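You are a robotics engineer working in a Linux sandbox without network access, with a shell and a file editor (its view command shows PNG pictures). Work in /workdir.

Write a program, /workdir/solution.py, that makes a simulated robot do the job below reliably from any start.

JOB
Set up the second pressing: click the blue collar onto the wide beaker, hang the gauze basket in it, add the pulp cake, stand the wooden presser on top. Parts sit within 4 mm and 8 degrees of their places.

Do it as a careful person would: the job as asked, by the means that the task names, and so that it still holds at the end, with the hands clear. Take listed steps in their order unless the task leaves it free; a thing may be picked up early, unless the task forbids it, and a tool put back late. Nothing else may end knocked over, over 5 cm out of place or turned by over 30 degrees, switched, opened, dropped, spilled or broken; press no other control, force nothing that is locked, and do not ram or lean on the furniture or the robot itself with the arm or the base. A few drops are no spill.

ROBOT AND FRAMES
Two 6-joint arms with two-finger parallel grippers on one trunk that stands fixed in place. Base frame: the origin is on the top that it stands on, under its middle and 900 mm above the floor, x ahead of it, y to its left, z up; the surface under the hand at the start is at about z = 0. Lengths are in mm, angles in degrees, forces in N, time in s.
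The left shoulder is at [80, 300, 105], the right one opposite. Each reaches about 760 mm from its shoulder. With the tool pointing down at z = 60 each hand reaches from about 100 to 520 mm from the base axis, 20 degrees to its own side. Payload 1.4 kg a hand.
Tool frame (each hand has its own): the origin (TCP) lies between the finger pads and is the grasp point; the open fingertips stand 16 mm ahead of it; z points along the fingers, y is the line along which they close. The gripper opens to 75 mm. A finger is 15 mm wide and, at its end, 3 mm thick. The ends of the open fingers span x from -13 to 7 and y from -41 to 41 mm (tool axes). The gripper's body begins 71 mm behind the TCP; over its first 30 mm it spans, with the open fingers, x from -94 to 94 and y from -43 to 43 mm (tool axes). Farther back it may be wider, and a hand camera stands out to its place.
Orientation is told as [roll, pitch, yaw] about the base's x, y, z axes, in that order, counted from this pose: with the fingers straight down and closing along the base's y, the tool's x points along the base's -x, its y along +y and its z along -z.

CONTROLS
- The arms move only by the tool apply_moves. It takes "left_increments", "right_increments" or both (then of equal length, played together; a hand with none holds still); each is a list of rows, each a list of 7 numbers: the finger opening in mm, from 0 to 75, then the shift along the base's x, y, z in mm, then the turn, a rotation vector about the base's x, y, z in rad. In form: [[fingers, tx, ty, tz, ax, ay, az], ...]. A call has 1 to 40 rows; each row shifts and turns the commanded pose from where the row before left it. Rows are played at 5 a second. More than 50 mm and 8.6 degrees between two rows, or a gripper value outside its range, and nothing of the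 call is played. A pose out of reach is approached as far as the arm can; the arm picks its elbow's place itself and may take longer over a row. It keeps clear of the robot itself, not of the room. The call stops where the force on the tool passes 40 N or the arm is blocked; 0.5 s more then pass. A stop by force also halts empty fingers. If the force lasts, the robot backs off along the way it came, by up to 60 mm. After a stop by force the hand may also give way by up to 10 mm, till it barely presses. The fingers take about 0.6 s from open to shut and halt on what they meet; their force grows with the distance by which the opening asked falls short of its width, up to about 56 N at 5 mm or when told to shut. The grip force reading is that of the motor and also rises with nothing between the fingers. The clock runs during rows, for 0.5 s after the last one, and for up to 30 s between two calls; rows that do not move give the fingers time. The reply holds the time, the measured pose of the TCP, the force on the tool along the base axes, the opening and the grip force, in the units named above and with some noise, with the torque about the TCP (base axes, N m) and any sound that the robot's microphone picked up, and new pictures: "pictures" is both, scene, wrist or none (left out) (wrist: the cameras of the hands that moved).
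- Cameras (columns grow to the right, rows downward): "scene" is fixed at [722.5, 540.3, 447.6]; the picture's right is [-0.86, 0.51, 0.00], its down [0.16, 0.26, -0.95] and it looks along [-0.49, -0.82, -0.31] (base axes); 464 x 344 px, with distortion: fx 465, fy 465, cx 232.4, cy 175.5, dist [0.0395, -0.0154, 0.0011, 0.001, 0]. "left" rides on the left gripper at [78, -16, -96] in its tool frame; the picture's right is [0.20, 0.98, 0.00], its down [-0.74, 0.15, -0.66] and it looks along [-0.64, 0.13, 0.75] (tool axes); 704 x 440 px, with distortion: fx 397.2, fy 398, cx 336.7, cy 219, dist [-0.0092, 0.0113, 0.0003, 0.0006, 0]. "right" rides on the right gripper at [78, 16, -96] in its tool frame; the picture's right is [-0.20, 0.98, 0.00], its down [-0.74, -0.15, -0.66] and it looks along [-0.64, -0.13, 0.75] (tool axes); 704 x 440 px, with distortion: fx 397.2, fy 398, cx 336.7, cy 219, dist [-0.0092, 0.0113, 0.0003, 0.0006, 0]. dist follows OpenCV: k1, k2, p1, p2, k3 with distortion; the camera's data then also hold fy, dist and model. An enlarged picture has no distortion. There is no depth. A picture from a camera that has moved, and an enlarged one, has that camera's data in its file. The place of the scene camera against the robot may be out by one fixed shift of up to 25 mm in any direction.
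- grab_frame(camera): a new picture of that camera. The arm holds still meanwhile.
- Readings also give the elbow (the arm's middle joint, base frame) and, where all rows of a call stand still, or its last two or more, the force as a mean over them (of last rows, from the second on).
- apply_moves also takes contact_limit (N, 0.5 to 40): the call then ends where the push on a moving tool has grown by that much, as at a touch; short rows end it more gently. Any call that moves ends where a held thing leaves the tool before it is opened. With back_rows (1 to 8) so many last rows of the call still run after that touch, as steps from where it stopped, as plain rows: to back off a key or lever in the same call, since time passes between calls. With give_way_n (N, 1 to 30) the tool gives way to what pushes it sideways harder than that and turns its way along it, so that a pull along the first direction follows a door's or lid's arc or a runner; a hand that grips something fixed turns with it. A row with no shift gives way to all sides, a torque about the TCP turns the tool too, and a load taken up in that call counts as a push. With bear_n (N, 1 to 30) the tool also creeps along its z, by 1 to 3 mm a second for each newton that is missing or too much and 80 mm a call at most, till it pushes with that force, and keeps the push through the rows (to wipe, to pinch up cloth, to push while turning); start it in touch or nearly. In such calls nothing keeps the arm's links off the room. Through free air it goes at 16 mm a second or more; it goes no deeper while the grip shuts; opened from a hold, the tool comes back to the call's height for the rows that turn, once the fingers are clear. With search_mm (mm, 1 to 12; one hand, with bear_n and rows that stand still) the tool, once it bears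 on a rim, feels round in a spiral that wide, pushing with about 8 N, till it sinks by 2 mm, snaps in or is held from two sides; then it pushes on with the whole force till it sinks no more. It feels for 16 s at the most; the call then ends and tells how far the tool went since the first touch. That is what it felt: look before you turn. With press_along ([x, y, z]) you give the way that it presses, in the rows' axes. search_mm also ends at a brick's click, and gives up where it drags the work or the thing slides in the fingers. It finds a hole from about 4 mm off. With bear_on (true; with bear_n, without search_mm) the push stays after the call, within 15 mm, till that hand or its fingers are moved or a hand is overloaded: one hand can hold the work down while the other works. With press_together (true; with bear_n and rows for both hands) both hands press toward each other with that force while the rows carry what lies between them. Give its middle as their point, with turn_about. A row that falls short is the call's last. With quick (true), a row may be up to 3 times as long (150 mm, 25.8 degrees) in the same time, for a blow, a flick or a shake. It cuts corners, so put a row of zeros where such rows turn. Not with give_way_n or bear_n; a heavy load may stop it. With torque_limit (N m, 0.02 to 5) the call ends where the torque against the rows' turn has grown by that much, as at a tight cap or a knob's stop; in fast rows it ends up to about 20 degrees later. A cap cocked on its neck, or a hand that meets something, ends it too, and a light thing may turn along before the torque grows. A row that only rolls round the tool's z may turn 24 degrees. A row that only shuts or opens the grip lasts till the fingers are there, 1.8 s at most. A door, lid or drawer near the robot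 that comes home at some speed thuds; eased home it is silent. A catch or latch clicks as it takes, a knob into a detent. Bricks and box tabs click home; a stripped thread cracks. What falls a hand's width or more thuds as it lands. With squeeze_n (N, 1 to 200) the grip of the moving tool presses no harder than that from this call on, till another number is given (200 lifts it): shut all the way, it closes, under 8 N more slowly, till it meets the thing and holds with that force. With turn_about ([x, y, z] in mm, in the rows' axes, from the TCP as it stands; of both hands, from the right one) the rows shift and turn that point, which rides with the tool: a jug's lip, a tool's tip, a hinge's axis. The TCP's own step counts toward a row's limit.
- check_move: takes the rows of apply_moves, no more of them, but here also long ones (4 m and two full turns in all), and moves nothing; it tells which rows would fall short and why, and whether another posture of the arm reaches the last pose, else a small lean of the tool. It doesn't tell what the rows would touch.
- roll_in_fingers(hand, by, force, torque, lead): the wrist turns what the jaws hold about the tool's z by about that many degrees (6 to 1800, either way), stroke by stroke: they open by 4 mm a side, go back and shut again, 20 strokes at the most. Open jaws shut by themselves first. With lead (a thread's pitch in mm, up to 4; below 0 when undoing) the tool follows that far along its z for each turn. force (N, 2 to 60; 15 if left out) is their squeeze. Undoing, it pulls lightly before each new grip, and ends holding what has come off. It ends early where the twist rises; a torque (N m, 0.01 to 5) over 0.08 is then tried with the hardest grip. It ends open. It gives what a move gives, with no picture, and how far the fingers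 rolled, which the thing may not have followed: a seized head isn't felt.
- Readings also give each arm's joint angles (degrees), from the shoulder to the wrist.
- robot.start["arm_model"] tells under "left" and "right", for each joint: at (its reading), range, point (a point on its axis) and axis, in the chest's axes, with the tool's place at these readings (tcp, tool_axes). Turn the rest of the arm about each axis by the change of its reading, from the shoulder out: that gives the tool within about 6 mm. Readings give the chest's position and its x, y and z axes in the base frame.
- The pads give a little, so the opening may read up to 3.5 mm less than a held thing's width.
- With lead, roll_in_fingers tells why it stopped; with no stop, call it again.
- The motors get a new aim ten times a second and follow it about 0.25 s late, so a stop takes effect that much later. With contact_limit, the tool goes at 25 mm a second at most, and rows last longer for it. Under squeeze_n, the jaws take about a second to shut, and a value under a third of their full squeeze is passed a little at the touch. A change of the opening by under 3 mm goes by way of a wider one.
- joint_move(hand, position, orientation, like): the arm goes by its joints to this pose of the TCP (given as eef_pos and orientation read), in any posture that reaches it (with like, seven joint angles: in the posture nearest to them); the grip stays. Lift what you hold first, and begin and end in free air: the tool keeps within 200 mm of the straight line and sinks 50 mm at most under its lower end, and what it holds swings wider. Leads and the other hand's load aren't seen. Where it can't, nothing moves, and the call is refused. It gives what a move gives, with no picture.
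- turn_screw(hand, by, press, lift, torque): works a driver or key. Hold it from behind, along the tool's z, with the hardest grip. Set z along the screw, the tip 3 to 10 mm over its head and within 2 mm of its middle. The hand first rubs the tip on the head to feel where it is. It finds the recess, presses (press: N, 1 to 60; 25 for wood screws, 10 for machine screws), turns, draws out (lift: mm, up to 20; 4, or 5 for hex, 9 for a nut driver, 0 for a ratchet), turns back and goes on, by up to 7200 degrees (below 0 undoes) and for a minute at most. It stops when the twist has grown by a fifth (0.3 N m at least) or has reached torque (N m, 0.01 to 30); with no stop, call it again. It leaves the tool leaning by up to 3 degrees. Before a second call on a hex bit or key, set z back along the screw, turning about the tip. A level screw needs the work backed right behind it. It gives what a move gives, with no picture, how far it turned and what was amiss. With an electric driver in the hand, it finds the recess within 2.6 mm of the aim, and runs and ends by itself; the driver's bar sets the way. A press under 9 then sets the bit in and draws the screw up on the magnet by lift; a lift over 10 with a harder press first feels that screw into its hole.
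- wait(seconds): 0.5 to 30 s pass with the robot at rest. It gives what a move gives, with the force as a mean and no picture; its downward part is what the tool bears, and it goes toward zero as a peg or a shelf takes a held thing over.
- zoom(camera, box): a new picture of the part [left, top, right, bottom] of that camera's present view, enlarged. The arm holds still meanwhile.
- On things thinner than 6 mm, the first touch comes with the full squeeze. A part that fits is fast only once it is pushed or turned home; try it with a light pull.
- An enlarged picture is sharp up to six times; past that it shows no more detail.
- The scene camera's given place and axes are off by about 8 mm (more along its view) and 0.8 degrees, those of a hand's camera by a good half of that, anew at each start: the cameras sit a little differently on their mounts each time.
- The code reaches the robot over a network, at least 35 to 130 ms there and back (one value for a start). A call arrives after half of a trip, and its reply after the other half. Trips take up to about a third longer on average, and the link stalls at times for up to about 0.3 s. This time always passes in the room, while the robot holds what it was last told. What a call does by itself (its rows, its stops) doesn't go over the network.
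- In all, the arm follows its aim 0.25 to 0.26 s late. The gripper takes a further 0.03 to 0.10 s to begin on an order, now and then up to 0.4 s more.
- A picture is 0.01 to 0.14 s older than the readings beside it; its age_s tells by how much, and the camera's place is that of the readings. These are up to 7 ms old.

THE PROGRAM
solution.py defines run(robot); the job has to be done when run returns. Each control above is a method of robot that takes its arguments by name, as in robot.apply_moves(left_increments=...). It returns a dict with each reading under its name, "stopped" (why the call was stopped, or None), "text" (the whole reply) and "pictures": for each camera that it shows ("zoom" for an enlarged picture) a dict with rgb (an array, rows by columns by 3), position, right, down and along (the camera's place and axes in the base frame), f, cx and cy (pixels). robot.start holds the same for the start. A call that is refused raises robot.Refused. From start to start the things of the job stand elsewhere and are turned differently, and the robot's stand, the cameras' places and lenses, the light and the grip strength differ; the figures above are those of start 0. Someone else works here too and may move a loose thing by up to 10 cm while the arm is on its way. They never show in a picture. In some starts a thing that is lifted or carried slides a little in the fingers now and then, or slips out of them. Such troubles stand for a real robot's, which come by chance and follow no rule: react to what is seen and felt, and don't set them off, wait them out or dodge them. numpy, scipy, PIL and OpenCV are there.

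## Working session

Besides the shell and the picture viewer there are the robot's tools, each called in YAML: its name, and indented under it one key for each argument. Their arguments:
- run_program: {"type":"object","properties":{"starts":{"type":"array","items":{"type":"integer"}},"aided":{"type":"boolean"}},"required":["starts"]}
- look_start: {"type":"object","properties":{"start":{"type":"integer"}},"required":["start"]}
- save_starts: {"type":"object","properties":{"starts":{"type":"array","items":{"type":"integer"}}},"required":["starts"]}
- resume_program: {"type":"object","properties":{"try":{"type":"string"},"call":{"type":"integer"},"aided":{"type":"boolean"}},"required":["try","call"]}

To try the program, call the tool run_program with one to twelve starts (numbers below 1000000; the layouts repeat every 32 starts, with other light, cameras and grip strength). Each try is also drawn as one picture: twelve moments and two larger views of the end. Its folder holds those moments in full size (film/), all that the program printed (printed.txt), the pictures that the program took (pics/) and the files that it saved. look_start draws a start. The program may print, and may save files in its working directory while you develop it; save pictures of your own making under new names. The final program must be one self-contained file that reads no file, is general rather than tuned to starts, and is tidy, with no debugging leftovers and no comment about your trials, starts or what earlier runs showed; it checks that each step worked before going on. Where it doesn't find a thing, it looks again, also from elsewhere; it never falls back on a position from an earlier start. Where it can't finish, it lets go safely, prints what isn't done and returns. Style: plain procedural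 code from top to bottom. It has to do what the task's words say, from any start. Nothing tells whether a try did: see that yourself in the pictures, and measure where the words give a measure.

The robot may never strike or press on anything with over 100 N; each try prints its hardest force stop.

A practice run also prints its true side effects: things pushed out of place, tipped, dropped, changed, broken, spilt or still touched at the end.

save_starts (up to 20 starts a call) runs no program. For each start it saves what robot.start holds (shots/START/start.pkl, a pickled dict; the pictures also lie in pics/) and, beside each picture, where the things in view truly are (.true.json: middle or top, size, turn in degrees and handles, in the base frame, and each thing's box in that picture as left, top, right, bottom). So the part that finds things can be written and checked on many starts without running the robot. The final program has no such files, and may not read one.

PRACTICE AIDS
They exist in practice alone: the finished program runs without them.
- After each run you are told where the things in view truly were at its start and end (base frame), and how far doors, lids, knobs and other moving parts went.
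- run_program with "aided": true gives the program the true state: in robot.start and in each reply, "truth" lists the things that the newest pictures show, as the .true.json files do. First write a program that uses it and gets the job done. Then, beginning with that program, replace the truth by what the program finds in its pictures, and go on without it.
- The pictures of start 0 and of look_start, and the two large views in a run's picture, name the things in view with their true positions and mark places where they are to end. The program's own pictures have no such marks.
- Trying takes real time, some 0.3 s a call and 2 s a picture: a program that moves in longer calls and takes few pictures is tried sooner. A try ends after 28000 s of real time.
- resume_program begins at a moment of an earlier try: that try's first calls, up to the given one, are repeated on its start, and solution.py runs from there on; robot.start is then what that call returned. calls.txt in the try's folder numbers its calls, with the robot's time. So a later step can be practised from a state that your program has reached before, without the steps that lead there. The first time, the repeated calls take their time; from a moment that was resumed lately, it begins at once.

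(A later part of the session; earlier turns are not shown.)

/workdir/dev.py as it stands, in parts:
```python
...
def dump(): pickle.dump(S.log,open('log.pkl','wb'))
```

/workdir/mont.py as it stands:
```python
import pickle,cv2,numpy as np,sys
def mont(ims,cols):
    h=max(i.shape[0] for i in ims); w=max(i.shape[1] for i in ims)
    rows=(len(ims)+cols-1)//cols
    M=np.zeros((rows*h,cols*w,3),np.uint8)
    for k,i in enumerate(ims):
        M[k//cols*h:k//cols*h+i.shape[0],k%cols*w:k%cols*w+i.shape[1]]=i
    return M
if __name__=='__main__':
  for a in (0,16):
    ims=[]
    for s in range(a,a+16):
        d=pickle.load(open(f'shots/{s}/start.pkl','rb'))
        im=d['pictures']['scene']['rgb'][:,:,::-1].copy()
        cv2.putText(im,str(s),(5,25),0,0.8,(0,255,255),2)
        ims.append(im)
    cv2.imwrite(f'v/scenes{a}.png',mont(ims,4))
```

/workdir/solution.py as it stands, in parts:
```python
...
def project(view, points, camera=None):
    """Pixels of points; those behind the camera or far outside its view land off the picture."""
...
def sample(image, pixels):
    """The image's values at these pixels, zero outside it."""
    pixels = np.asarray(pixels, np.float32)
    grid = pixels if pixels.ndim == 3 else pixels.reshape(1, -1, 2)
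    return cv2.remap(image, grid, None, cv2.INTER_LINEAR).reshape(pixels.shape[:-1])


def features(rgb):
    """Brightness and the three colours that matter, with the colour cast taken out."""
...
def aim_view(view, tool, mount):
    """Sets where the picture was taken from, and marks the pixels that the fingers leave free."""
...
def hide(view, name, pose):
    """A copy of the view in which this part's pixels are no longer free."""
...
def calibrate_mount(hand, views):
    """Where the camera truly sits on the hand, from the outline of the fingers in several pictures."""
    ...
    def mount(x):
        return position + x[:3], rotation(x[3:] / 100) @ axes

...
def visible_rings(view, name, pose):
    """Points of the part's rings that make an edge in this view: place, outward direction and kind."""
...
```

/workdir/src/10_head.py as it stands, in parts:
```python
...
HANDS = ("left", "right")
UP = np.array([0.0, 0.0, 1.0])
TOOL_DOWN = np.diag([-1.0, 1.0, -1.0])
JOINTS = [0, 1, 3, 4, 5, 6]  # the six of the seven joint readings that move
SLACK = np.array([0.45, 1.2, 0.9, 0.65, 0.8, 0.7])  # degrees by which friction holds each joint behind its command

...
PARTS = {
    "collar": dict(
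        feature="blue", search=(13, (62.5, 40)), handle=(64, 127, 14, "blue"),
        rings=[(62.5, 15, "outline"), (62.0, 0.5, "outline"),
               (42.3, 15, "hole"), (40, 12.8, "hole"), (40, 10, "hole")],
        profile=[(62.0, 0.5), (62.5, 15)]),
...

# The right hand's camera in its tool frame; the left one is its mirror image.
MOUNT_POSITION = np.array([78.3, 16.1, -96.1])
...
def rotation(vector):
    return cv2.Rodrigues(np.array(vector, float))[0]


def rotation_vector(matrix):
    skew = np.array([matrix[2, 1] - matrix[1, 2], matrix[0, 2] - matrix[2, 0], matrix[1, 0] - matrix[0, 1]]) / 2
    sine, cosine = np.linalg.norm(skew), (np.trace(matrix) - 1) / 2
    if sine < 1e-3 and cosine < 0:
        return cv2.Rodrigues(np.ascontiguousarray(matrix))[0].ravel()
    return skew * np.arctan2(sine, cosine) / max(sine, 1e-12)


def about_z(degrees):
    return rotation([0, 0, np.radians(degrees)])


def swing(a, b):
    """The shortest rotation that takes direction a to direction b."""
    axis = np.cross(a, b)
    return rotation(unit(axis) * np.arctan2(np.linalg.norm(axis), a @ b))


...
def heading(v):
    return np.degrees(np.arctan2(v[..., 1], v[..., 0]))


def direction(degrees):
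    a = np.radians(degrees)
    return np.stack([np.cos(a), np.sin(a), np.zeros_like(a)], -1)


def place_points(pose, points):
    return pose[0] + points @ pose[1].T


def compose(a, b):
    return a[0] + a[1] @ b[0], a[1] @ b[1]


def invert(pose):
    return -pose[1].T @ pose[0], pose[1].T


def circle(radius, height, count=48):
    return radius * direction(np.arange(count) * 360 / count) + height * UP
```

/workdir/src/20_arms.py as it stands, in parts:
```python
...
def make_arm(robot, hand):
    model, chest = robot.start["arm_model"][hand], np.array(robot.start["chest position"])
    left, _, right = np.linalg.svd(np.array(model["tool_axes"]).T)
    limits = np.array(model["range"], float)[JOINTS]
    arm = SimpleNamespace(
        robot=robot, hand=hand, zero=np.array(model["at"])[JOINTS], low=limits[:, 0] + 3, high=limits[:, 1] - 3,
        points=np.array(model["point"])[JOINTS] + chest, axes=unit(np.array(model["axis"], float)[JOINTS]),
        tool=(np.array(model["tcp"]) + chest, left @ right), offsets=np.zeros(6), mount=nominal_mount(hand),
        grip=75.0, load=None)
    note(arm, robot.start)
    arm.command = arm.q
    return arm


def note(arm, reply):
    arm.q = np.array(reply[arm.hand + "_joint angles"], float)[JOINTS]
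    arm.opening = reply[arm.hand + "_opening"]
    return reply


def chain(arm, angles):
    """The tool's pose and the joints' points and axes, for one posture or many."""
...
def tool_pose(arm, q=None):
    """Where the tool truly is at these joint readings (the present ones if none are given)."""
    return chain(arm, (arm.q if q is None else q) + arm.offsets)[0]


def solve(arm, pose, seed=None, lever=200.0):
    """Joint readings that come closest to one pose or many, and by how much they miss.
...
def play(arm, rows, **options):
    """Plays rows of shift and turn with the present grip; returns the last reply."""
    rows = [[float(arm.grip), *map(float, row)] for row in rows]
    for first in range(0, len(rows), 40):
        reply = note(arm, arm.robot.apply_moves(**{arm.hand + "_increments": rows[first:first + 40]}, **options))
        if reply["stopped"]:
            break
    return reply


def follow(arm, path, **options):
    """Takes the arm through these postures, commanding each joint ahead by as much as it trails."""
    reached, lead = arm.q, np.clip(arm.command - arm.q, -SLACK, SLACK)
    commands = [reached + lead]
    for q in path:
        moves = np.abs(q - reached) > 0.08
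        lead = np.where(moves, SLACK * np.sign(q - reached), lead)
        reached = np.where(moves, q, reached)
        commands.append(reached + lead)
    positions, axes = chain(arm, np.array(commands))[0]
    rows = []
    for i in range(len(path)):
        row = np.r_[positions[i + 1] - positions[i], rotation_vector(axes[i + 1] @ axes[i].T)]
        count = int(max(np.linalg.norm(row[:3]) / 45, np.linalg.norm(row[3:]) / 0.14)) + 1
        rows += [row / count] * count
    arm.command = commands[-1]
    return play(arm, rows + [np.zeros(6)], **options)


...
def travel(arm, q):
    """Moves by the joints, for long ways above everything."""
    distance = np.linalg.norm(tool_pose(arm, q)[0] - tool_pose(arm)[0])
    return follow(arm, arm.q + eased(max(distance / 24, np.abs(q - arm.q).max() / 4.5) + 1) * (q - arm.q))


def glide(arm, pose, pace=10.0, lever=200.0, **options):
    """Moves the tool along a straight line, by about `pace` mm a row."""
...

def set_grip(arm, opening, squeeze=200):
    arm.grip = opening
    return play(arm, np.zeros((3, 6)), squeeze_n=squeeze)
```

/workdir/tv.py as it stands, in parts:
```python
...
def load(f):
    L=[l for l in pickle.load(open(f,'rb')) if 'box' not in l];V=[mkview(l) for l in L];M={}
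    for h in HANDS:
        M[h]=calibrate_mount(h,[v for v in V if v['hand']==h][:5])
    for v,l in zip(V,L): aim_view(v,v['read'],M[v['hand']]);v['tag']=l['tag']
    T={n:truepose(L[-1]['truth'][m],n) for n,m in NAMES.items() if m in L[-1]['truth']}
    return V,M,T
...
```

```bash
cd /workdir && cat > a1.py <<'E'
import pickle,glob,sys,numpy as np
np.set_printoptions(precision=2,suppress=True,linewidth=200)
L=sum([pickle.load(open(f,'rb')) for f in glob.glob('runs/%s*/log.pkl'%sys.argv[1])],[])
for it in sorted(set(l[3] for l in L)):
  for nm,js in(('small',(0,1,2)),('vert',(3,4))):
    E=np.array([l[9] for l in L if l[3]==it and l[2] in js]);print(it,nm,'rms',np.sqrt((E**2).mean(0)),'max',np.abs(E).max(0))
for l in L[:24]: print(l[1:4],'want',l[5]-l[4],'err',l[6]-l[5],'e',l[9])
for j in range(6):
    X=np.array([[l[5][j]-l[4][j],l[6][j]-l[5][j],l[7][j]] for l in L]);s=np.sign(X[:,0])
    for nm,m in(('rev',(s*X[:,2]<0)&(abs(X[:,0])>.08)),('same',(s*X[:,2]>0)&(abs(X[:,0])>.08)),('still',abs(X[:,0])<=.08)):
        print(j,nm,m.sum(),'over',np.percentile((X[:,1]*s)[m],[10,50,90]),end=' | ')
    print()
E
python3 a1.py 011
```

```text
0 small rms [1.07 0.93 1.96] max [2.88 2.87 4.15]
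0 vert rms [1.2  0.96 2.29] max [3.37 3.26 6.19]
1 small rms [0.87 0.82 2.07] max [2.32 1.95 4.7 ]
1 vert rms [0.66 0.92 1.74] max [1.57 2.41 4.93]
(0, 0, 0) want [-0.46  0.2  -0.04 -0.63 -0.2  -0.39] err [-0.04  0.2   0.04  0.13 -0.2  -0.31] e [-0.48  0.06 -1.49]
(0, 0, 1) want [ 0.04 -0.2  -0.04 -0.14  0.19  0.32] err [-0.04 -0.3   0.94 -0.66  0.01 -0.12] e [-0.76  0.63 -2.47]
(0, 1, 0) want [ 0.13  0.17 -1.35  1.18  0.02  0.2 ] err [ 0.17 -0.07  0.95 -1.08  0.08  0.2 ] e [ 0.49 -1.25 -3.62]
(0, 1, 1) want [-0.17  0.07 -0.95  1.08 -0.08 -0.2 ] err [-0.13  0.13 -0.55  0.32 -0.12 -0.  ] e [0.92 0.19 1.81]
(0, 2, 0) want [ 0.13 -0.61  1.85 -1.14  0.12  0.  ] err [ 0.17  0.21 -0.65  0.74 -0.02 -0.2 ] e [-0.78 -0.81  1.53]
(0, 2, 1) want [-0.17 -0.21  0.65 -0.74  0.02  0.2 ] err [-0.13 -0.59  0.65 -0.46  0.08 -0.  ] e [-0.51  1.31  0.63]
(0, 3, 0) want [ 0.39  1.72 -8.31  6.95  0.    0.25] err [ 0.01 -0.02  0.01 -0.35 -0.   -0.05] e [ 1.35 -0.54  0.31]
(0, 3, 1) want [-0.01  0.01 -0.01  0.35  0.    0.05] err [ 0.11  0.09 -0.09 -0.05 -0.    0.05] e [ 0.3  -0.92 -0.02]
(0, 4, 0) want [-0.11 -1.06  7.07 -5.95  0.   -0.05] err [-0.19 -0.04 -0.27  0.55 -0.    0.15] e [-0.93  1.48  1.22]
(0, 4, 1) want [ 0.19  0.04  0.27 -0.55  0.   -0.15] err [ 0.11 -0.04 -0.17  0.15 -0.    0.05] e [-0.32 -0.71  1.  ]
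(1, 0, 0) want [ 0.67  0.57 -0.03  0.16 -0.01  0.91] err [ 0.23  0.13  0.43 -0.06  0.11  0.19] e [-1.51  0.16 -2.44]
(1, 0, 1) want [-0.23 -0.14 -0.43  0.07 -0.11 -0.19] err [ 0.03 -0.56  0.43 -0.07 -0.09  0.09] e [-1.7   0.77  0.33]
(1, 1, 0) want [-0.42  0.64 -1.56  1.13  0.01 -0.47] err [ 0.22  0.06  0.06 -0.13 -0.01  0.07] e [-0.33 -1.04 -0.5 ]
(1, 1, 1) want [-0.22 -0.07 -0.06  0.13  0.01 -0.07] err [ 0.12  0.07  0.06 -0.03 -0.01  0.07] e [-0.4  -0.44 -0.51]
(1, 2, 0) want [ 0.74  1.2   0.98 -2.29  0.18  0.77] err [-0.04  0.3   0.02  0.09  0.12  0.13] e [ 0.06  0.49 -1.31]
(1, 2, 1) want [ 0.04 -0.3  -0.02 -0.09 -0.12 -0.13] err [ 0.06 -0.7   0.12 -0.11 -0.08  0.03] e [-0.71 -0.11  2.36]
(1, 3, 0) want [-1.06  0.07 -6.59  7.22 -0.12 -1.01] err [ 0.06 -0.27  0.19 -0.22  0.12  0.31] e [-0.11 -0.1   0.27]
(1, 3, 1) want [-0.06  0.27 -0.19  0.22 -0.12 -0.31] err [-0.14  0.53 -0.71  0.48  0.02  0.01] e [ 1.2  -0.09  0.98]
(1, 4, 0) want [ 0.14 -1.37  7.22 -6.14 -0.02 -0.01] err [ 0.26 -0.73 -0.22  0.34 -0.18 -0.09] e [-1.92 -0.51  3.81]
(1, 4, 1) want [-0.26  0.73  0.22 -0.34  0.18  0.09] err [-0.14  0.17 -0.02 -0.06  0.02  0.01] e [ 0.77  0.24 -0.61]
(2, 0, 0) want [-1.32 -0.17  1.69 -0.71 -0.26 -1.52] err [-0.28 -0.73  0.61 -0.29 -0.24 -0.08] e [-1.23  0.97 -0.05]
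(2, 0, 1) want [ 0.28  0.73 -0.61  0.29  0.24  0.08] err [ 0.02  0.47  0.51 -0.29 -0.04 -0.08] e [-0.34 -0.03 -4.15]
(2, 1, 0) want [ 0.1  -0.47 -1.71  1.48  0.08  0.2 ] err [-0.1  -0.93  0.01 -0.18  0.02 -0.1 ] e [0.16 0.52 3.63]
(2, 1, 1) want [ 0.1   0.93 -0.01  0.18 -0.02  0.1 ] err [-0.1   0.17  0.01  0.22  0.02  0.  ] e [-0.61  0.71 -0.87]
0 rev 137 over [-0.06  0.12  0.27] | 0 same 97 over [-0.18  0.04  0.23] | 0 still 86 over [-0.15 -0.04  0.16] | 
1 rev 198 over [-0.1   0.31  0.65] | 1 same 87 over [-0.01  0.3   0.68] | 1 still 35 over [-0.26 -0.07  0.22] | 
2 rev 127 over [-0.51 -0.2   0.11] | 2 same 145 over [-0.2   0.06  0.49] | 2 still 47 over [-0.39 -0.07  0.13] | 
3 rev 121 over [-0.6  -0.25  0.  ] | 3 same 161 over [-0.24  0.05  0.35] | 3 still 38 over [-0.15 -0.01  0.18] | 
4 rev 191 over [-0.1   0.11  0.31] | 4 same 52 over [-0.12  0.12  0.4 ] | 4 still 77 over [-0.2  -0.02  0.25] | 
5 rev 148 over [-0.23 -0.02  0.23] | 5 same 111 over [-0.14  0.11  0.36] | 5 still 60 over [-0.18 -0.04  0.28] | 
```

```bash
cd /workdir && cat > ex7.py <<'E'
def run(robot):
    np.set_printoptions(precision=2,suppress=True,linewidth=200)
    h='right';arm=make_arm(robot,h)
    p,R=tool_pose(arm);glide(arm,(p+[-30,0,90],rotation([0,-.26,0])@TOOL_DOWN),20)
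    travel(arm,np.array([20,-5,95,75,90,0.]))
    for k in range(5):
        r=note(arm,robot.wait(seconds=.5));print(arm.q,r[h+'_eef_pos'],r[h+'_orientation'],tool_pose(arm)[0],r[h+'_force'])
    c=arm.command.copy();c0=c.copy();q0=arm.q
    for s in [1]*9+[-1]*18+[1]*14:
        d=s*np.array([.15,.25,.25,-.25,.2,.2]);a=chain(arm,c)[0];c=c+d;b=chain(arm,c)[0]
        play(arm,[np.r_[b[0]-a[0],rotation_vector(b[1]@a[1].T)]]);print(c-c0,arm.q-q0,(c-arm.q).round(1))
E
cat src/10_head.py src/20_arms.py src/30_vision.py ex7.py > solution.py
```

```text
(no output)
```

run_program:
  starts: [35]

```text
start 35: the program ran to its end; ended at 45 s after 48 calls; force stops 0; side effects: none; picture: runs/012_start35/film.png
truly, at the start (base frame, mm): wide steel beaker middle [228.0, 65.0, 40.0], turned -90.0 degrees; gauze basket middle [189.0, -119.0, 30.0], turned -93.0 degrees; pulp cake middle [361.0, -11.0, 15.0], turned -85.0 degrees; wooden presser middle [345.0, 95.0, 39.0], turned -90.0 degrees; blue collar middle [237.0, 260.0, 8.0], turned 165.0 degrees; strainer middle [447.0, 257.0, 76.0], turned -139.0 degrees; coconut pulp middle [511.0, 311.0, 67.0]; steel pot middle [513.0, 311.0, 50.0], turned -90.0 degrees; kitchen scale tare button middle [545.0, -314.0, 19.0], slid to -0.0 (shut 0.0, open 2.0); steel tumbler middle [344.0, -137.0, 53.0], turned -90.0 degrees; mixer cord middle [497.0, -173.0, 18.0]; square bowl middle [341.0, 467.0, 32.0], turned -78.0 degrees; garlic bowl middle [220.0, -280.0, 12.0], turned -90.0 degrees; chilli paste bowl middle [235.0, 447.0, 18.0], turned -90.0 degrees; kitchen scale middle [600.0, -400.0, 9.0], turned 180.0 degrees; square plate middle [296.0, 506.0, 8.0], turned -85.0 degrees
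truly, at the end (base frame, mm): wide steel beaker middle [228.0, 65.0, 40.0], turned -90.0 degrees; gauze basket middle [189.0, -119.0, 30.0], turned -93.0 degrees; pulp cake middle [361.0, -11.0, 15.0], turned -85.0 degrees; wooden presser middle [345.0, 95.0, 39.0], turned -90.0 degrees; blue collar middle [237.0, 260.0, 8.0], turned 165.0 degrees; strainer middle [447.0, 257.0, 76.0], turned -139.0 degrees; coconut pulp middle [511.0, 311.0, 67.0]; steel pot middle [513.0, 311.0, 50.0], turned -90.0 degrees; steel tumbler middle [344.0, -137.0, 53.0], turned -90.0 degrees; garlic bowl middle [220.0, -280.0, 12.0], turned -90.0 degrees; square bowl middle [341.0, 467.0, 32.0], turned -78.0 degrees; chilli paste bowl middle [235.0, 447.0, 18.0], turned -90.0 degrees; mixer cord middle [497.0, -173.0, 18.0]; square plate middle [296.0, 506.0, 8.0], turned -85.0 degrees; steel saucer middle [361.0, -11.0, 4.0], turned -85.0 degrees; mixer plug middle [260.0, -523.0, 210.0], turned -180.0 degrees
truly, parts that move: kitchen scale tare button slides from 0 (shut) to 2 (open) mm: -0 at the start, -0 to -0 on the way, -0 at the end
6  0.4] [-0.5 -1.2 -0.7  0.3 -0.6 -0.5]
[ 0.15  0.25  0.25 -0.25  0.2   0.2 ] [ 0.8  0.3  1.8 -1.3  0.1  0. ] [-0.4 -1.  -0.8  0.3 -0.3 -0.3]
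[0. 0. 0. 0. 0. 0.] [ 0.8  0.2  1.8 -1.1  0.2  0. ] [-0.6 -1.1 -1.1  0.3 -0.6 -0.5]
[-0.15 -0.25 -0.25  0.25 -0.2  -0.2 ] [ 0.6 -0.2  1.7 -0.9 -0.2 -0.2] [-0.5 -1.  -1.2  0.4 -0.4 -0.5]
[-0.3 -0.5 -0.5  0.5 -0.4 -0.4] [ 0.5 -0.3  1.3 -0.5 -0.3 -0.3] [-0.5 -1.1 -1.1  0.2 -0.5 -0.6]
[-0.45 -0.75 -0.75  0.75 -0.6  -0.6 ] [ 0.4 -1.1  1.2 -0.3 -0.3 -0.3] [-0.6 -0.5 -1.2  0.3 -0.7 -0.8]
[-0.6 -1.  -1.   1.  -0.8 -0.8] [ 0.3 -1.1  1.  -0.1 -0.4 -0.5] [-0.6 -0.8 -1.3  0.3 -0.8 -0.8]
[-0.75 -1.25 -1.25  1.25 -1.   -1.  ] [ 0.  -1.3  0.8  0.1 -0.8 -1. ] [-0.5 -0.9 -1.3  0.4 -0.6 -0.5]
[-0.9 -1.5 -1.5  1.5 -1.2 -1.2] [-0.1 -1.3  0.2  0.4 -0.9 -1.2] [-0.5 -1.1 -1.   0.3 -0.7 -0.5]
[-1.05 -1.75 -1.75  1.75 -1.4  -1.4 ] [-0.3 -1.8  0.1  0.7 -1.1 -1.5] [-0.5 -0.9 -1.1  0.3 -0.7 -0.4]
[-1.2 -2.  -2.   2.  -1.6 -1.6] [-0.3 -1.9 -0.3  0.8 -1.1 -1.5] [-0.6 -1.  -1.   0.4 -0.9 -0.6]
[-1.35 -2.25 -2.25  2.25 -1.8  -1.8 ] [-0.6 -2.2 -0.3  0.9 -1.6 -1.9] [-0.5 -0.9 -1.2  0.6 -0.6 -0.4]
[-1.2 -2.  -2.   2.  -1.6 -1.6] [-0.7 -2.3 -0.3  1.  -1.7 -2.1] [-0.2 -0.6 -1.   0.2 -0.3 -0. ]
[-1.05 -1.75 -1.75  1.75 -1.4  -1.4 ] [-0.7 -2.3 -0.3  1.  -1.7 -2. ] [-0.1 -0.3 -0.8  0.  -0.1  0.1]
[-0.9 -1.5 -1.5  1.5 -1.2 -1.2] [-0.7 -2.3 -0.3  0.9 -1.7 -2. ] [ 0.1 -0.1 -0.5 -0.2  0.1  0.3]
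[-0.75 -1.25 -1.25  1.25 -1.   -1.  ] [-0.5 -2.2 -0.3  0.9 -1.6 -1.9] [ 0.   0.1 -0.2 -0.4  0.2  0.4]
[-0.6 -1.  -1.   1.  -0.8 -0.8] [-0.5 -2.2 -0.3  0.9 -1.6 -1.9] [ 0.2  0.3  0.  -0.7  0.4  0.6]
[-0.45 -0.75 -0.75  0.75 -0.6  -0.6 ] [-0.4 -2.2 -0.2  0.9 -1.5 -1.6] [ 0.2  0.6  0.2 -0.9  0.5  0.5]
[-0.3 -0.5 -0.5  0.5 -0.4 -0.4] [-0.4 -2.2 -0.2  0.7 -1.5 -1.6] [ 0.4  0.8  0.4 -1.   0.7  0.7]
[-0.15 -0.25 -0.25  0.25 -0.2  -0.2 ] [-0.2 -1.8 -0.2  0.6 -1.1 -1.2] [ 0.3  0.7  0.7 -1.1  0.5  0.5]
[ 0.  0.  0.  0.  0. -0.] [-0.1 -1.8  0.   0.2 -1.1 -1.1] [ 0.3  0.9  0.7 -1.   0.7  0.6]
[ 0.15  0.25  0.25 -0.25  0.2   0.2 ] [ 0.2 -1.5  0.3  0.  -0.7 -0.6] [ 0.2  0.9  0.7 -1.   0.5  0.3]
[ 0.3  0.5  0.5 -0.5  0.4  0.4] [ 0.2 -1.3  0.5 -0.3 -0.6 -0.5] [ 0.3  0.9  0.7 -1.   0.6  0.4]
[ 0.45  0.75  0.75 -0.75  0.6   0.6 ] [ 0.3 -1.2  0.9 -0.5 -0.3 -0.3] [ 0.4  1.1  0.6 -1.   0.5  0.4]
[ 0.6  1.   1.  -1.   0.8  0.8] [ 0.4 -0.6  0.9 -0.6 -0.3 -0.3] [ 0.4  0.7  0.8 -1.2  0.7  0.6]
[ 0.75  1.25  1.25 -1.25  1.    1.  ] [ 0.7 -0.3  1.  -0.8 -0.1  0. ] [ 0.3  0.7  1.  -1.2  0.7  0.5]
```

```bash
cd /workdir && head -5 runs/012_start35/printed.txt; tail -n +6 runs/012_start35/printed.txt | sed 's/.*\] \[/[/' | paste - - - 
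```

```text
[20.2 -5.3 95.1 75.1 89.6 -0.1] [304.0, -209.1, 185.1] [0.4, -15.0, 20.3] [ 304.08 -208.98  185.44] [3.4, 0.5, 2.4]
[20.2 -5.3 95.2 75.1 89.6 -0.1] [303.9, -209.1, 185.1] [0.4, -15.0, 20.3] [ 303.78 -209.09  184.97] [2.9, 0.5, 3.0]
[20.2 -5.3 95.2 75.1 89.6 -0.1] [303.8, -209.1, 185.0] [0.4, -15.0, 20.3] [ 303.78 -209.09  184.97] [3.0, 0.4, 2.2]
[20.2 -5.3 95.2 75.1 89.6 -0.1] [303.8, -209.0, 184.9] [0.4, -15.0, 20.3] [ 303.78 -209.09  184.97] [2.8, -0.5, 3.2]
[20.2 -5.3 95.2 75.1 89.6 -0.1] [303.7, -209.0, 184.9] [0.4, -15.0, 20.4] [ 303.78 -209.09  184.97] [3.2, 0.1, 1.9]
[ 0.2 -0.7  1.  -0.9 -0.2 -0.3]	[ 0.1 -0.4  0.9 -1.1  0.  -0.1]	[ 0.3 -0.2  1.  -1.   0.2  0.1]
[ 0.   0.1  0.9 -1.1  0.3  0.2]	[ 0.2  0.3  0.8 -0.9  0.5  0.4]	[ 0.2  0.6  1.  -1.   0.5  0.4]
[ 0.3  0.6  1.1 -1.1  0.6  0.4]	[ 0.3  0.8  0.7 -0.9  0.5  0.3]	[ 0.3  0.5  1.  -1.1  0.5  0.5]
[ 0.   0.2  0.7 -0.9  0.3  0.3]	[-0.  -0.   0.5 -0.6  0.1  0.2]	[-0.2 -0.3  0.2 -0.4 -0.1 -0. ]
[-0.1 -0.5 -0.  -0.1 -0.2 -0.2]	[-0.3 -0.8 -0.2  0.  -0.4 -0.4]	[-0.5 -1.  -0.4  0.3 -0.6 -0.6]
[-0.5 -1.2 -0.7  0.3 -0.6 -0.5]	[-0.4 -1.  -0.8  0.3 -0.3 -0.3]	[-0.6 -1.1 -1.1  0.3 -0.6 -0.5]
[-0.5 -1.  -1.2  0.4 -0.4 -0.5]	[-0.5 -1.1 -1.1  0.2 -0.5 -0.6]	[-0.6 -0.5 -1.2  0.3 -0.7 -0.8]
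[-0.6 -0.8 -1.3  0.3 -0.8 -0.8]	[-0.5 -0.9 -1.3  0.4 -0.6 -0.5]	[-0.5 -1.1 -1.   0.3 -0.7 -0.5]
[-0.5 -0.9 -1.1  0.3 -0.7 -0.4]	[-0.6 -1.  -1.   0.4 -0.9 -0.6]	[-0.5 -0.9 -1.2  0.6 -0.6 -0.4]
[-0.2 -0.6 -1.   0.2 -0.3 -0. ]	[-0.1 -0.3 -0.8  0.  -0.1  0.1]	[ 0.1 -0.1 -0.5 -0.2  0.1  0.3]
[ 0.   0.1 -0.2 -0.4  0.2  0.4]	[ 0.2  0.3  0.  -0.7  0.4  0.6]	[ 0.2  0.6  0.2 -0.9  0.5  0.5]
[ 0.4  0.8  0.4 -1.   0.7  0.7]	[ 0.3  0.7  0.7 -1.1  0.5  0.5]	[ 0.3  0.9  0.7 -1.   0.7  0.6]
[ 0.2  0.9  0.7 -1.   0.5  0.3]	[ 0.3  0.9  0.7 -1.   0.6  0.4]	[ 0.4  1.1  0.6 -1.   0.5  0.4]
[ 0.4  0.7  0.8 -1.2  0.7  0.6]	[ 0.3  0.7  1.  -1.2  0.7  0.5]	
```

```bash
cd /workdir && python3 - <<'E'
s=open('src/10_head.py').read()
s=s.replace("[0.45, 1.2, 0.9, 0.65, 0.8, 0.7]","[0.42, 0.92, 0.95, 0.7, 0.65, 0.58]")
s=s.replace('''# The right hand's camera''','''# How each part is taken and where it goes.
#   pinch:   radius and height on the part of the spot that the fingers close on
#   depth:   how far ahead of the TCP that spot lies
#   opening: of the fingers on the way in;  width: while they hold;  squeeze: in N
#   onto:    the part that it is centred on;  entry, seat: height of its foot over that part's foot
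#            as it reaches the rim and as it is let go
STEPS = {
    "collar": dict(pinch=(51.2, 11), depth=10, opening=46, width=22.5, squeeze=40, onto="beaker", entry=80, seat=70),
    "basket": dict(pinch=(38.3, 53), depth=11, opening=26, width=2, squeeze=25, onto="collar", entry=15, seat=-28),
    "cake": dict(pinch=(0, 20), depth=11, opening=75, width=50, squeeze=7, onto="basket", entry=58, seat=21),
    "presser": dict(pinch=(0, 69), depth=0, opening=50, width=30, squeeze=20, onto="basket", entry=58, seat=28),
}
CLEAR = 125  # a height above all the dishes on the counter

# Postures, the same for both arms.
PARKED = np.array([0, -28, 95, 80, 90, 0.0])
FIRST_LOOK = np.array([10, -25, 95, 82, 80, 60.0])
SURVEY = np.array([[42, -29, 104, 82, 62, 112], [20, -5, 80, 82, 63, 112],
                   [0, -22, 92, 82, 75, 112], [5, -28, 104, 82, 100, 112.0]])
WIDER_SURVEY = np.array([[0, -22, 92, 82, 100, -112], [-15, -29, 104, 82, 118, -112], [-10, -15, 90, 84, 90, 0],
                         [25, -10, 90, 84, 90, 0], [60, -5, 85, 84, 90, 0], [70, -15, 90, 82, 80, -100.0]])

# The right hand's camera''')
open('src/10_head.py','w').write(s)
s=open('src/20_arms.py').read()
s=s.replace("grip=75.0, load=None)","lead=np.zeros(6), grip=75.0, load=None)").replace("    arm.command = arm.q\n","")
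s=s.replace('''    reached, lead = arm.q, np.clip(arm.command - arm.q, -SLACK, SLACK)
    commands = [reached + lead]''','''    reached, commands = arm.q, [arm.q + arm.lead]''')
s=s.replace("lead = np.where(moves, SLACK * np.sign(q - reached), lead)","arm.lead = np.where(moves, SLACK * np.sign(q - reached), arm.lead)").replace("commands.append(reached + lead)","commands.append(reached + arm.lead)").replace("    arm.command = commands[-1]\n","")
s=s.replace('''        if reply["stopped"]:
            break''','''        if reply["stopped"]:
            arm.lead = np.zeros(6)
            break''')
s=s.replace('''def set_grip(''','''def settle(arm, pose, within=1.0):
    """Corrects the tool's place until it is right sideways, and nearly so in height."""
    for _ in range(5):
        miss = pose[0] - tool_pose(arm)[0]
        if np.hypot(*miss[:2]) < within and abs(miss[2]) < 2 * within:
            break
        glide(arm, pose, 5)


def set_grip(''')
open('src/20_arms.py','w').write(s)
E
cat > src/40_world.py <<'E'
# ---------------------------------------------------------------- keeping track of the counter

def take_view(arm):
    """A new picture from this hand, with the fingers marked in it."""
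    picture = note(arm, arm.robot.grab_frame(camera=arm.hand))["pictures"][arm.hand]
    view = dict(features(picture["rgb"]), arm=arm, q=arm.q, opening=arm.opening,
                lens=(picture["f"], picture["fy"], picture["cx"], picture["cy"], *picture["dist"][:4]))
    arm.lens = view["lens"]
    return aim_view(view, tool_pose(arm), arm.mount)


def level(pose, height=None):
    """The pose stood upright, at the given height or its own."""
    return np.r_[pose[0][:2], pose[0][2] if height is None else height], about_z(heading(pose[1][:, 0]))


def record(cell, view, fit):
    """Keeps a sighting of a part that stands on the counter."""
    rough = 3.0 if fit["name"] in ("cake", "presser", "tumbler") else 1.0
    spread = (np.linalg.inv(fit["information"] + np.diag([1e-4, 1e-4, 1e-4, 10, 10]))
              + np.diag(np.square(rough * np.array([1, 1, 1, 0.015, 0.015]))))
    cell.sightings.append(dict(
        arm=view["arm"], q=view["q"], name=fit["name"], stand=(fit["name"], cell.moves[fit["name"]]),
        local=compose(invert(view["tool"]), fit["pose"]), weight=np.linalg.cholesky(np.linalg.inv(spread)).T))


def calibrate(cell):
    """Finds the joints' offsets under which all sightings agree with parts that stand level on the counter."""
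    stands = sorted({sighting["stand"] for sighting in cell.sightings})
    groups = []
    for arm in cell.arms:
        own = [sighting for sighting in cell.sightings if sighting["arm"] is arm]
        pivots = np.array([PARTS[sighting["name"]]["search"][0] for sighting in own])
        groups.append(own and (
            np.array([sighting["q"] for sighting in own]),
            np.array([np.c_[place_points(s["local"], pivot * UP), s["local"][1][:, 2]] for s, pivot in zip(own, pivots)]),
            pivots, [stands.index(sighting["stand"]) for sighting in own], np.array([s["weight"] for s in own])))

    def misfit(x):
        misses = [x[:12] / 2]
        for arm, offsets, group in zip(cell.arms, x[:12].reshape(2, 6), groups):
            if group:
                q, local, pivots, index, weights = group
                position, axes = chain(arm, q + offsets)[0]
                pivot, axis = np.moveaxis(axes @ local, 2, 0)
                miss = np.c_[position + pivot - np.c_[x[12:].reshape(-1, 2)[index], pivots], np.cross(UP, axis)[:, :2]]
                misses.append((weights @ miss[..., None]).ravel())
        return np.concatenate(misses)

    x = np.concatenate([arm.offsets for arm in cell.arms] + [cell.poses[name][0][:2] for name, _ in stands])
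    for loss in ("linear", "soft_l1"):
        x = least_squares(misfit, x, loss=loss, max_nfev=40).x
    for arm, offsets in zip(cell.arms, x[:12].reshape(2, 6)):
        arm.offsets = offsets
    for (name, moves), place in zip(stands, x[12:].reshape(-1, 2)):
        if moves == cell.moves[name]:
            cell.poses[name] = np.r_[place, 0.0], cell.poses[name][1]


def radius_of(name):
    return max(radius for radius, _ in PARTS[name]["profile"])


def height_of(name):
    return PARTS[name]["profile"][-1][1]


def plausible(cell, fit, leeway):
    """Whether a sighting stands on the counter, and not where another part is."""
    name, foot = fit["name"], fit["pose"][0]
    return (fit["score"] > 0.7 and abs(foot[2]) < leeway and (name != "basket" or fit["handle"]) and all(
        np.linalg.norm(pose[0][:2] - foot[:2]) > radius_of(name) + radius_of(other) - 10
        for other, pose in cell.poses.items() if other != name))


def search(cell, name, views):
    """Looks for a part all over these pictures, and takes the place that most of them agree on."""
    leeway = 45 if name in ("collar", "basket", "presser") else 25 if name == "cake" else 14
    found = []
    for view in views:
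        aim_view(view, tool_pose(view["arm"], view["q"]), view["arm"].mount)
        below = view["camera"][0] * [1, 1, 0]
        found += [(view, fit) for fit in detect(view, name, below, 380, count=5) if plausible(cell, fit, leeway)]
    groups = [[(view, fit) for view, fit in found if np.linalg.norm((fit["pose"][0] - centre["pose"][0])[:2]) < 1.5 * leeway]
              for _, centre in found]
    if groups:
        best = max(groups, key=lambda group: sum(fit["score"] - abs(fit["pose"][0][2]) / leeway / 2 for _, fit in group))
        cell.moves[name] += 1
        cell.poses[name] = level(max((fit for _, fit in best), key=lambda fit: fit["score"] + fit["handle"])["pose"], 0)
        for view, fit in best:
            record(cell, view, fit)
        calibrate(cell)
    return bool(groups)


def views_from(arm, postures):
    views = []
    arm.grip = 0
    for q in postures:
        travel(arm, q)
        views.append(take_view(arm))
    travel(arm, PARKED)
    return views


def survey(cell):
    """Finds the cameras' true places, the parts, and the joints' offsets."""
    views = []
    for arm in cell.arms:
        glide(arm, (tool_pose(arm)[0] + [-30, 0, 90], rotation([0, -0.26, 0]) @ TOOL_DOWN), 20)
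        travel(arm, FIRST_LOOK)
        own = [take_view(arm)] + views_from(arm, SURVEY)
        arm.mount = calibrate_mount(arm.hand, own)
        views += own
    for name in ("collar", "basket", "presser", "beaker", "cake", "tumbler"):
        search(cell, name, views)


E
cat > src/50_plan.py <<'E'
# ---------------------------------------------------------------- planning

def hand_points(opening):
    """Points on the fingers and on the gripper's body, in the tool frame."""
    fingers = [[x, side * (opening / 2 + y), z] for side in (1, -1)
               for z, back, thick in ((16, -5, 3), (0, -18, 5), (-14, -29, 7), (-35, -48, 16), (-53, -75, 24))
               for x in (8, (8 + back) / 2, back) for y in (0, thick)]
    body = [[x, y, -71] for x in np.linspace(-94, 94, 9) for y in (-43, -15, 15, 43)]
    return np.array(fingers), np.array(body + [[94, y, -110] for y in (-43, 0, 43)])


def part_points(name):
    """Points round the part's body, and along its handle."""
    body = np.vstack([circle(radius, height, 12) for radius, height in PARTS[name]["profile"]])
    if "handle" not in PARTS[name]:
        return body, body[:1]
    inner, outer, top, _ = PARTS[name]["handle"]
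    return body, np.array([[x, y, top - 10] for x in np.linspace(inner, outer, 4) for y in (-10, 10)])


def carried_points(arm):
    points = list(hand_points(arm.grip if arm.load is None else arm.opening))
    if arm.load:
        points.append(place_points(arm.load[1], np.vstack(part_points(arm.load[0]))))
    return np.vstack(points)


def obstacles(cell, arm, without=()):
    """Upright cylinders (x, y, radius, top) round the robot, the handles and the parts that aren't left out."""
    cylinders = [[-20, 0, 40, 900]]
    for other in cell.arms:
        cylinders.append([*other.points[0][:2], 50, 150])
        if other is not arm:
            cylinders.append([*tool_pose(other, PARKED)[0][:2] - [60, 0], 90, 900])
    for name, pose in cell.poses.items():
        if name not in without:
            cylinders.append([*pose[0][:2], radius_of(name), pose[0][2] + height_of(name)])
        if "handle" in PARTS[name]:
            inner, outer, top, _ = PARTS[name]["handle"]
            spine = place_points(pose, np.linspace([inner, 0, top], [outer - 8, 0, top], 5))
            cylinders += [[x, y, 12, z + 1] for x, y, z in spine]
    return np.array(cylinders)


def spread_points(poses, points):
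    return poses[0][..., None, :] + points @ np.swapaxes(poses[1], -1, -2)


def clearance(points, cylinders):
    """The least distance from each set of points to the cylinders."""
    beside = np.linalg.norm(points[..., None, :2] - cylinders[:, :2], axis=-1) - cylinders[:, 2]
    return np.maximum(beside, points[..., None, 2] - cylinders[:, 3]).min((-2, -1))


def crowding(gap, wanted=25):
    return np.maximum(0, 1 - gap / wanted) ** 2 * 20 + 100 * (gap < 3)


def grasp_pose(name, foot, yaw, pitch, side):
    """The tool's pose on a part with its foot at `foot`: heading `yaw`, fingers leaning ahead by `pitch`."""
    radius, height = STEPS[name]["pinch"]
    axes = about_z(yaw) @ rotation([0, -np.radians(pitch), 0]) @ TOOL_DOWN
    return foot + side * radius * axes[:, 1] + height * UP - STEPS[name]["depth"] * axes[:, 2], axes


def raised(pose, height):
    return pose[0] + height * UP, pose[1]


def end_costs(arm, name, foot, lift, yaws, pitch, side):
    """For each heading, the grasp pose at this foot and what it costs to reach it and `lift` mm above it."""
    poses = tuple(map(np.array, zip(*(grasp_pose(name, foot, yaw, pitch, side) for yaw in yaws))))
    q, miss = solve(arm, poses)
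    high, high_miss = solve(arm, raised(poses, lift), q)
    margin = np.minimum(np.minimum(q, high) - arm.low, arm.high - np.maximum(q, high)).min(1)
    outward = poses[0] - arm.points[0]
    askew = (yaws - heading(outward) + 180) % 360 - 180
    return poses, (20 * (miss + high_miss) + np.maximum(0, 6 - margin) + (askew / 45) ** 2
                   + np.maximum(0, np.hypot(outward[:, 0], outward[:, 1]) - 280) / 40)


def plan_transfer(cell, name, arms):
    """The hand, the grasp and the heading at the far end that reach best and keep the most room."""
    step, start = STEPS[name], cell.poses[name]
    seat = raised(cell.poses[step["onto"]], step["seat"])[0]
    stack = [other for other, pose in cell.poses.items() if np.linalg.norm((pose[0] - seat)[:2]) < 25]
    waiting = np.array([[*cell.poses[other][0][:2], 30, 200] for other in list(STEPS)[list(STEPS).index(name) + 1:]
                        if other in cell.poses] + [[0, 0, 0, 0]])
    fingers, body = hand_points(step["opening"])
    own, handle = part_points(name)
    yaws = np.arange(-180, 180, 15.0)
    turns = (np.arange(len(yaws)) - np.arange(len(yaws))[:, None]) % len(yaws)
    placed = np.tile(seat, (len(yaws), 1)), np.array([about_z(turn + 180) @ start[1] for turn in yaws])
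    options = []
    for arm in arms:
        at_start = obstacles(cell, arm, [name])
        at_end = obstacles(SimpleNamespace(arms=cell.arms, poses={n: p for n, p in cell.poses.items() if n != name}), arm, stack)
        handle_cost = (crowding(clearance(spread_points(placed, handle), at_end))
                       + crowding(clearance(spread_points(placed, handle), waiting), 90) / 2) * ("handle" in PARTS[name])
        for side in (1, -1) if step["pinch"][0] else (1,):
            for pitch in (0, 8, 15, 22, 30):
                picks, pick_cost = end_costs(arm, name, start[0], height_of(name) - step["pinch"][1] + 25, yaws, pitch, side)
                puts, put_cost = end_costs(arm, name, seat, step["entry"] - step["seat"] + 15, yaws, pitch, side)
                pick_cost += crowding(clearance(spread_points(picks, np.vstack([fingers, body])), at_start))
                put_cost += crowding(clearance(spread_points(puts, body), at_end))
                put_cost += crowding(clearance(spread_points(puts, fingers), at_end), 12)
                cost = pick_cost[:, None] + put_cost + handle_cost[turns] + ((pitch - 15) / 10) ** 2
                first, last = np.unravel_index(cost.argmin(), cost.shape)
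                options.append(SimpleNamespace(cost=cost.min(), arm=arm, name=name, side=side, pitch=pitch,
                                               pick_yaw=yaws[first], put_yaw=yaws[last]))
    return min(options, key=lambda option: option.cost)


def free_pixels(arm):
    """Which pixels of the hand's camera the fingers and their load leave free."""
    view = dict(light=np.empty((440, 704)), lens=arm.lens, opening=arm.grip if arm.load is None else arm.opening)
    aim_view(view, (np.zeros(3), np.eye(3)), arm.mount)
    return hide(view, *arm.load) if arm.load else view


def viewpoint(cell, arm, name, pose, near, avoid=()):
    """The posture closest to `near` that is above everything and shows the whole of the part."""
    scatter = np.array([14, 14, 16, 14, 10, 22])
    q = np.clip(near + np.random.default_rng(len(avoid)).normal(size=(6000, 6)) * scatter, arm.low, arm.high)
    tools = tool_pose(arm, q)
    view, (height, radii) = free_pixels(arm), PARTS[name]["search"]
    ring = np.vstack([place_points(pose, circle(radii[0] + margin, height, 18)) for margin in (0, 12)])
    local = (ring - tools[0][:, None]) @ tools[1]
    shown = sample(view["free"], project(view, local)).mean(1)
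    cost = (np.square((q - near) / scatter).sum(1) / 4 + 14 * (1 - shown)
            + np.linalg.norm(local.mean(1) - arm.mount[0], axis=1) / 60)
    for earlier in avoid:
        cost += 6 * np.exp(-np.square((q - earlier) / scatter).sum(1) / 4)
    points = spread_points(tools, carried_points(arm))
    cost += 2 * np.maximum(0, CLEAR - points[..., 2].min(1))
    best = np.argsort(cost)[:150]
    return q[best[np.argmin(cost[best] + crowding(clearance(points[best], obstacles(cell, arm))))]]


E
cat > src/60_job.py <<'E'
# ---------------------------------------------------------------- the job

def above_all(arm, pose, floor=CLEAR):
    """The pose raised so that the hand and its load are over the floor."""
    return raised(pose, max(0, floor - place_points(pose, carried_points(arm))[:, 2].min()))


def high_posture(arm, pose):
    return solve(arm, above_all(arm, pose), solve(arm, pose)[0], lever=40)[0]


def rise(arm):
    return glide(arm, above_all(arm, tool_pose(arm)), 12, lever=40)


def check_load(arm, view):
    """Measures how the load lies in the fingers; returns the view with the load marked, or None if it isn't there."""
    name, local = arm.load
    fit = fit_part(view, name, compose(view["tool"], local), (3, 3), 12)
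    if fit["support"] < 0.5:
        return None
    arm.load = name, compose(invert(view["tool"]), fit["pose"])
    return hide(view, name, fit["pose"])


def sight(cell, arm, name, near):
    """Looks at a part from close by, from up to three places; returns whether it was seen."""
    tried = []
    while len(tried) < 3:
        tried.append(viewpoint(cell, arm, name, cell.poses[name], near, tried))
        travel(arm, tried[-1])
        view = take_view(arm)
        if arm.load:
            view = check_load(arm, view) or view
        expected = cell.poses[name]
        fits = [fit for fit in detect(view, name, expected[0], 120, (5, 2))
                if fit["score"] > 0.6 and abs(fit["pose"][0][2] - expected[0][2]) < 14]
        if fits:
            adopt(cell, view, fits[0])
            return True
    return False


def adopt(cell, view, fit):
    name, earlier = fit["name"], cell.poses[fit["name"]]
    local = compose(invert(view["tool"]), fit["pose"])
    if earlier[0][2] < 20:
        cell.moves[name] += np.linalg.norm((fit["pose"][0] - earlier[0])[:2]) > 20
        record(cell, view, fit)
        calibrate(cell)
    pose = level(compose(tool_pose(view["arm"], view["q"]), local))
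    cell.poses[name] = pose[0], pose[1] if fit.get("handle") else earlier[1]


def pick(cell, plan):
    arm, name, step = plan.arm, plan.name, STEPS[plan.name]
    hover = height_of(name) - step["pinch"][1] + 22

    def grasp():
        return grasp_pose(name, cell.poses[name][0], plan.pick_yaw, plan.pitch, plan.side)

    arm.grip = step["opening"]
    if not sight(cell, arm, name, high_posture(arm, grasp())):
        return False
    travel(arm, high_posture(arm, grasp()))
    glide(arm, raised(grasp(), hover), 14)
    view = take_view(arm)
    fit = fit_part(view, name, cell.poses[name], (1.5, 1), 10)
    if fit["support"] > 0.6:
        adopt(cell, view, fit)
    settle(arm, raised(grasp(), hover), 1.5)
    glide(arm, grasp(), 6)
    settle(arm, grasp())
    set_grip(arm, 0, step["squeeze"])
    arm.load = name, compose(invert(tool_pose(arm)), cell.poses.pop(name))
    cell.moves[name] += 1
    take_view(arm)
    glide(arm, raised(tool_pose(arm), 15), 5)
    rise(arm)
    return check_load(arm, take_view(arm)) is not None


def put(cell, plan):
    arm, name, step = plan.arm, plan.name, STEPS[plan.name]
    onto = step["onto"]

    def holding(height):
        """The tool's pose with its load level over the target, at the planned heading."""
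        upright = swing(arm.load[1][1][:, 2], UP)
        axes = about_z(plan.put_yaw + 90 - heading(upright[:, 1])) @ upright
        return cell.poses[onto][0] + height * UP - axes @ arm.load[1][0], axes

    if not sight(cell, arm, onto, high_posture(arm, holding(step["entry"]))):
        return False
    travel(arm, high_posture(arm, holding(step["entry"])))
    glide(arm, holding(step["entry"] + 10))
    settle(arm, holding(step["entry"] + 10))
    view = take_view(arm)
    view = check_load(arm, view) or view
    fit_part(view, onto, cell.poses[onto], (1.5, 1), 7)
    settle(arm, holding(step["entry"] + 5))
    take_view(arm)
    glide(arm, holding(step["seat"] - 2), 3)
    take_view(arm)
    if name == "collar":
        play(arm, np.zeros((10, 6)), bear_n=15, press_along=[0, 0, -1])
        take_view(arm)
    cell.poses[name] = level(compose(tool_pose(arm), arm.load[1]), cell.poses[onto][0][2] + step["seat"])
    set_grip(arm, step["width"] + (5 if name == "cake" else 14))
    arm.load = None
    take_view(arm)
    glide(arm, raised(tool_pose(arm), 35), 7)
    rise(arm)
    return sight(cell, arm, name, arm.q)


def run(robot):
    cell = SimpleNamespace(arms=[make_arm(robot, hand) for hand in HANDS], poses={}, sightings=[],
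                           moves=dict.fromkeys(PARTS, 0))
    survey(cell)
    for name in STEPS:
        plan = plan_transfer(cell, name, cell.arms)
        if not (pick(cell, plan) and put(cell, plan)):
            return
        travel(plan.arm, PARKED)
E
cat > dbg.py <<'E'


# ======== development hooks
import pickle,time,functools,os
np.set_printoptions(precision=1,suppress=True,linewidth=220)
DBG=SimpleNamespace(truth={},views=[],n=0,cell=None,t0=time.time(),depth=0,calls=0)
NAMES={'collar':'blue collar','beaker':'wide steel beaker','basket':'gauze basket','cake':'pulp cake','presser':'wooden presser','tumbler':'steel tumbler'}
def truepose(t,n):
    o={'collar':32.5,'basket':35.5}.get(n,0);c=np.array(t['centre'],float)-o*direction(np.array(t['yaw'],float));c[2]=t['foot_top_z'][0];return c
def tru(n):
    t=DBG.truth.get(NAMES[n]);return None if t is None else truepose(t,n)
def say(*a): print('  '*DBG.depth+' '.join(str(round(float(x),2)) if isinstance(x,(float,np.floating)) else str(x) for x in a))
_note=note
def note(arm,reply):
    _note(arm,reply);DBG.calls+=1
    for t in reply.get('truth') or []: DBG.truth[t['name']]=t
    DBG.last=reply
    if reply.get('stopped'): say('STOPPED',DBG.calls-2,reply['stopped'],reply[arm.hand+'_force'])
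    for l in reply.get('text','').splitlines():
        if not l.startswith(('left','right','time_s','chest','truth')) and reply is not arm.robot.start and 'picture' not in l and len(l)<300 and l.strip(): say('TEXT',l)
    return reply
_take=take_view
def take_view(arm):
    v=_take(arm);v['rgb']=DBG.last['pictures'][arm.hand]['rgb'];v['id']=len(DBG.views);v['fits']=[];v['load']=arm.load;v['truth']=dict(DBG.truth);v['offsets']=arm.offsets;DBG.views.append(v)
    if v['id']>9: say('view',v['id'],'call',DBG.calls-2,'tcp',tool_pose(arm)[0],'open',arm.opening,'F',DBG.last[arm.hand+'_force'],*[f"{n} {tru(n)} t{DBG.truth[NAMES[n]].get('tilt','')}" for n in NAMES if tru(n) is not None and (tru(n)[2]>4 or n=='beaker' or arm.load and arm.load[0]==n)])
    return v
_fit=fit_part
def fit_part(view,name,pose,*a,**k):
    f=_fit(view,name,pose,*a,**k)
    if 'fits' in view and (f['support']>.6 or not DBG.indetect):
        view['fits'].append((f,view['camera']))
        if view['id']>9 and not DBG.insearch and (not DBG.indetect or abs(f['pose'][0][2]-pose[0][2])<15):
            say('  fit',name,'seen',f['seen'],'sup',f['support'],f['pose'][0],'tilt',np.degrees(f['pose'][1][:2,2]),'moved',f['pose'][0]-pose[0],'err',None if tru(name) is None else f['pose'][0]-tru(name))
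    return f
DBG.indetect=DBG.insearch=False
def flag(fn,key):
    def w(*a,**k):
        setattr(DBG,key,True)
        try: return fn(*a,**k)
        finally: setattr(DBG,key,False)
    return w
detect=flag(detect,'indetect');search=flag(search,'insearch')
def traced(fn):
    def w(*a,**k):
        if a and hasattr(a[0],'poses'): DBG.cell=a[0]
        say('>',fn.__name__,*[x for x in a if isinstance(x,str)],'t',round(time.time()-DBG.t0));DBG.depth+=1
        r=fn(*a,**k);DBG.depth-=1
        if fn.__name__=='survey':
            c=a[0];say('offsets',*[x.offsets for x in c.arms])
            for n,p in c.poses.items(): say(n,p[0],round(heading(p[1][:,0])),len([s for s in c.sightings if s['name']==n]),'err',None if tru(n) is None else p[0]-tru(n))
        elif fn.__name__=='plan_transfer': say('plan',r.arm.hand,*[f'{k} {v:.1f}' for k,v in vars(r).items() if k not in('arm','name')])
        elif isinstance(r,(bool,np.bool_,str)) and r is not True: say('<',fn.__name__,r)
        return r
    return w
for _n in('survey','plan_transfer','pick','put','sight','click','verify','refind','nudge'):
    if _n in globals(): globals()[_n]=traced(globals()[_n])
def show(v):
    im=(255*(v['rgb'][:,:,::-1]/255)**.75*(0.75+.25*v['free'][...,None])).astype(np.uint8).copy()
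    for f,cam in v['fits']:
        w=dict(v,camera=cam);pts,_,_=visible_rings(w,f['name'],f['pose']);u=project(w,place_points(f['pose'],pts))
        for x in u[::2]: cv2.circle(im,(int(x[0]*8),int(x[1]*8)),6,(0,255,0) if f['support']>.7 else (0,0,255),-1,cv2.LINE_AA,3)
    cv2.putText(im,str(v['id']),(5,25),0,.8,(0,255,255),2);return im
_run=run
def run(robot):
    try: _run(robot)
    finally:
        os.makedirs('dv',exist_ok=True)
        for v in DBG.views: cv2.imwrite('dv/%02d.jpg'%v['id'],show(v),[1,88])
        pickle.dump([dict({k:v[k] for k in('id','q','opening','lens','tool','camera','load','truth','offsets')},hand=v['arm'].hand,mount=v['arm'].mount,fits=[f for f,_ in v['fits']],png=cv2.imencode('.png',v['rgb'])[1]) for v in DBG.views],open('views.pkl','wb'))
        say('done',round(time.time()-DBG.t0))
E
cat > mk.sh <<'E'
#!/bin/bash
cd /workdir; if [ "$1" = final ]; then cat src/*.py > solution.py; else cat src/*.py dbg.py $1 > solution.py; fi; python3 -c "import ast;ast.parse(open('solution.py').read())"
E
chmod +x mk.sh; ./mk.sh
cat > mv.py <<'E'
import sys,cv2,glob
from mont import mont
d=glob.glob('runs/%s*'%sys.argv[1])[0];ids=[int(x) for x in sys.argv[2].split(',')]
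ims=[cv2.imread('%s/dv/%02d.jpg'%(d,i)) for i in ids];s=float(sys.argv[4]) if len(sys.argv)>4 else 1
cv2.imwrite('v/a.png',mont([cv2.resize(i,None,fx=s,fy=s,interpolation=cv2.INTER_AREA) for i in ims if i is not None],int(sys.argv[3]) if len(sys.argv)>3 else 2))
E
```

```text
(no output)
```

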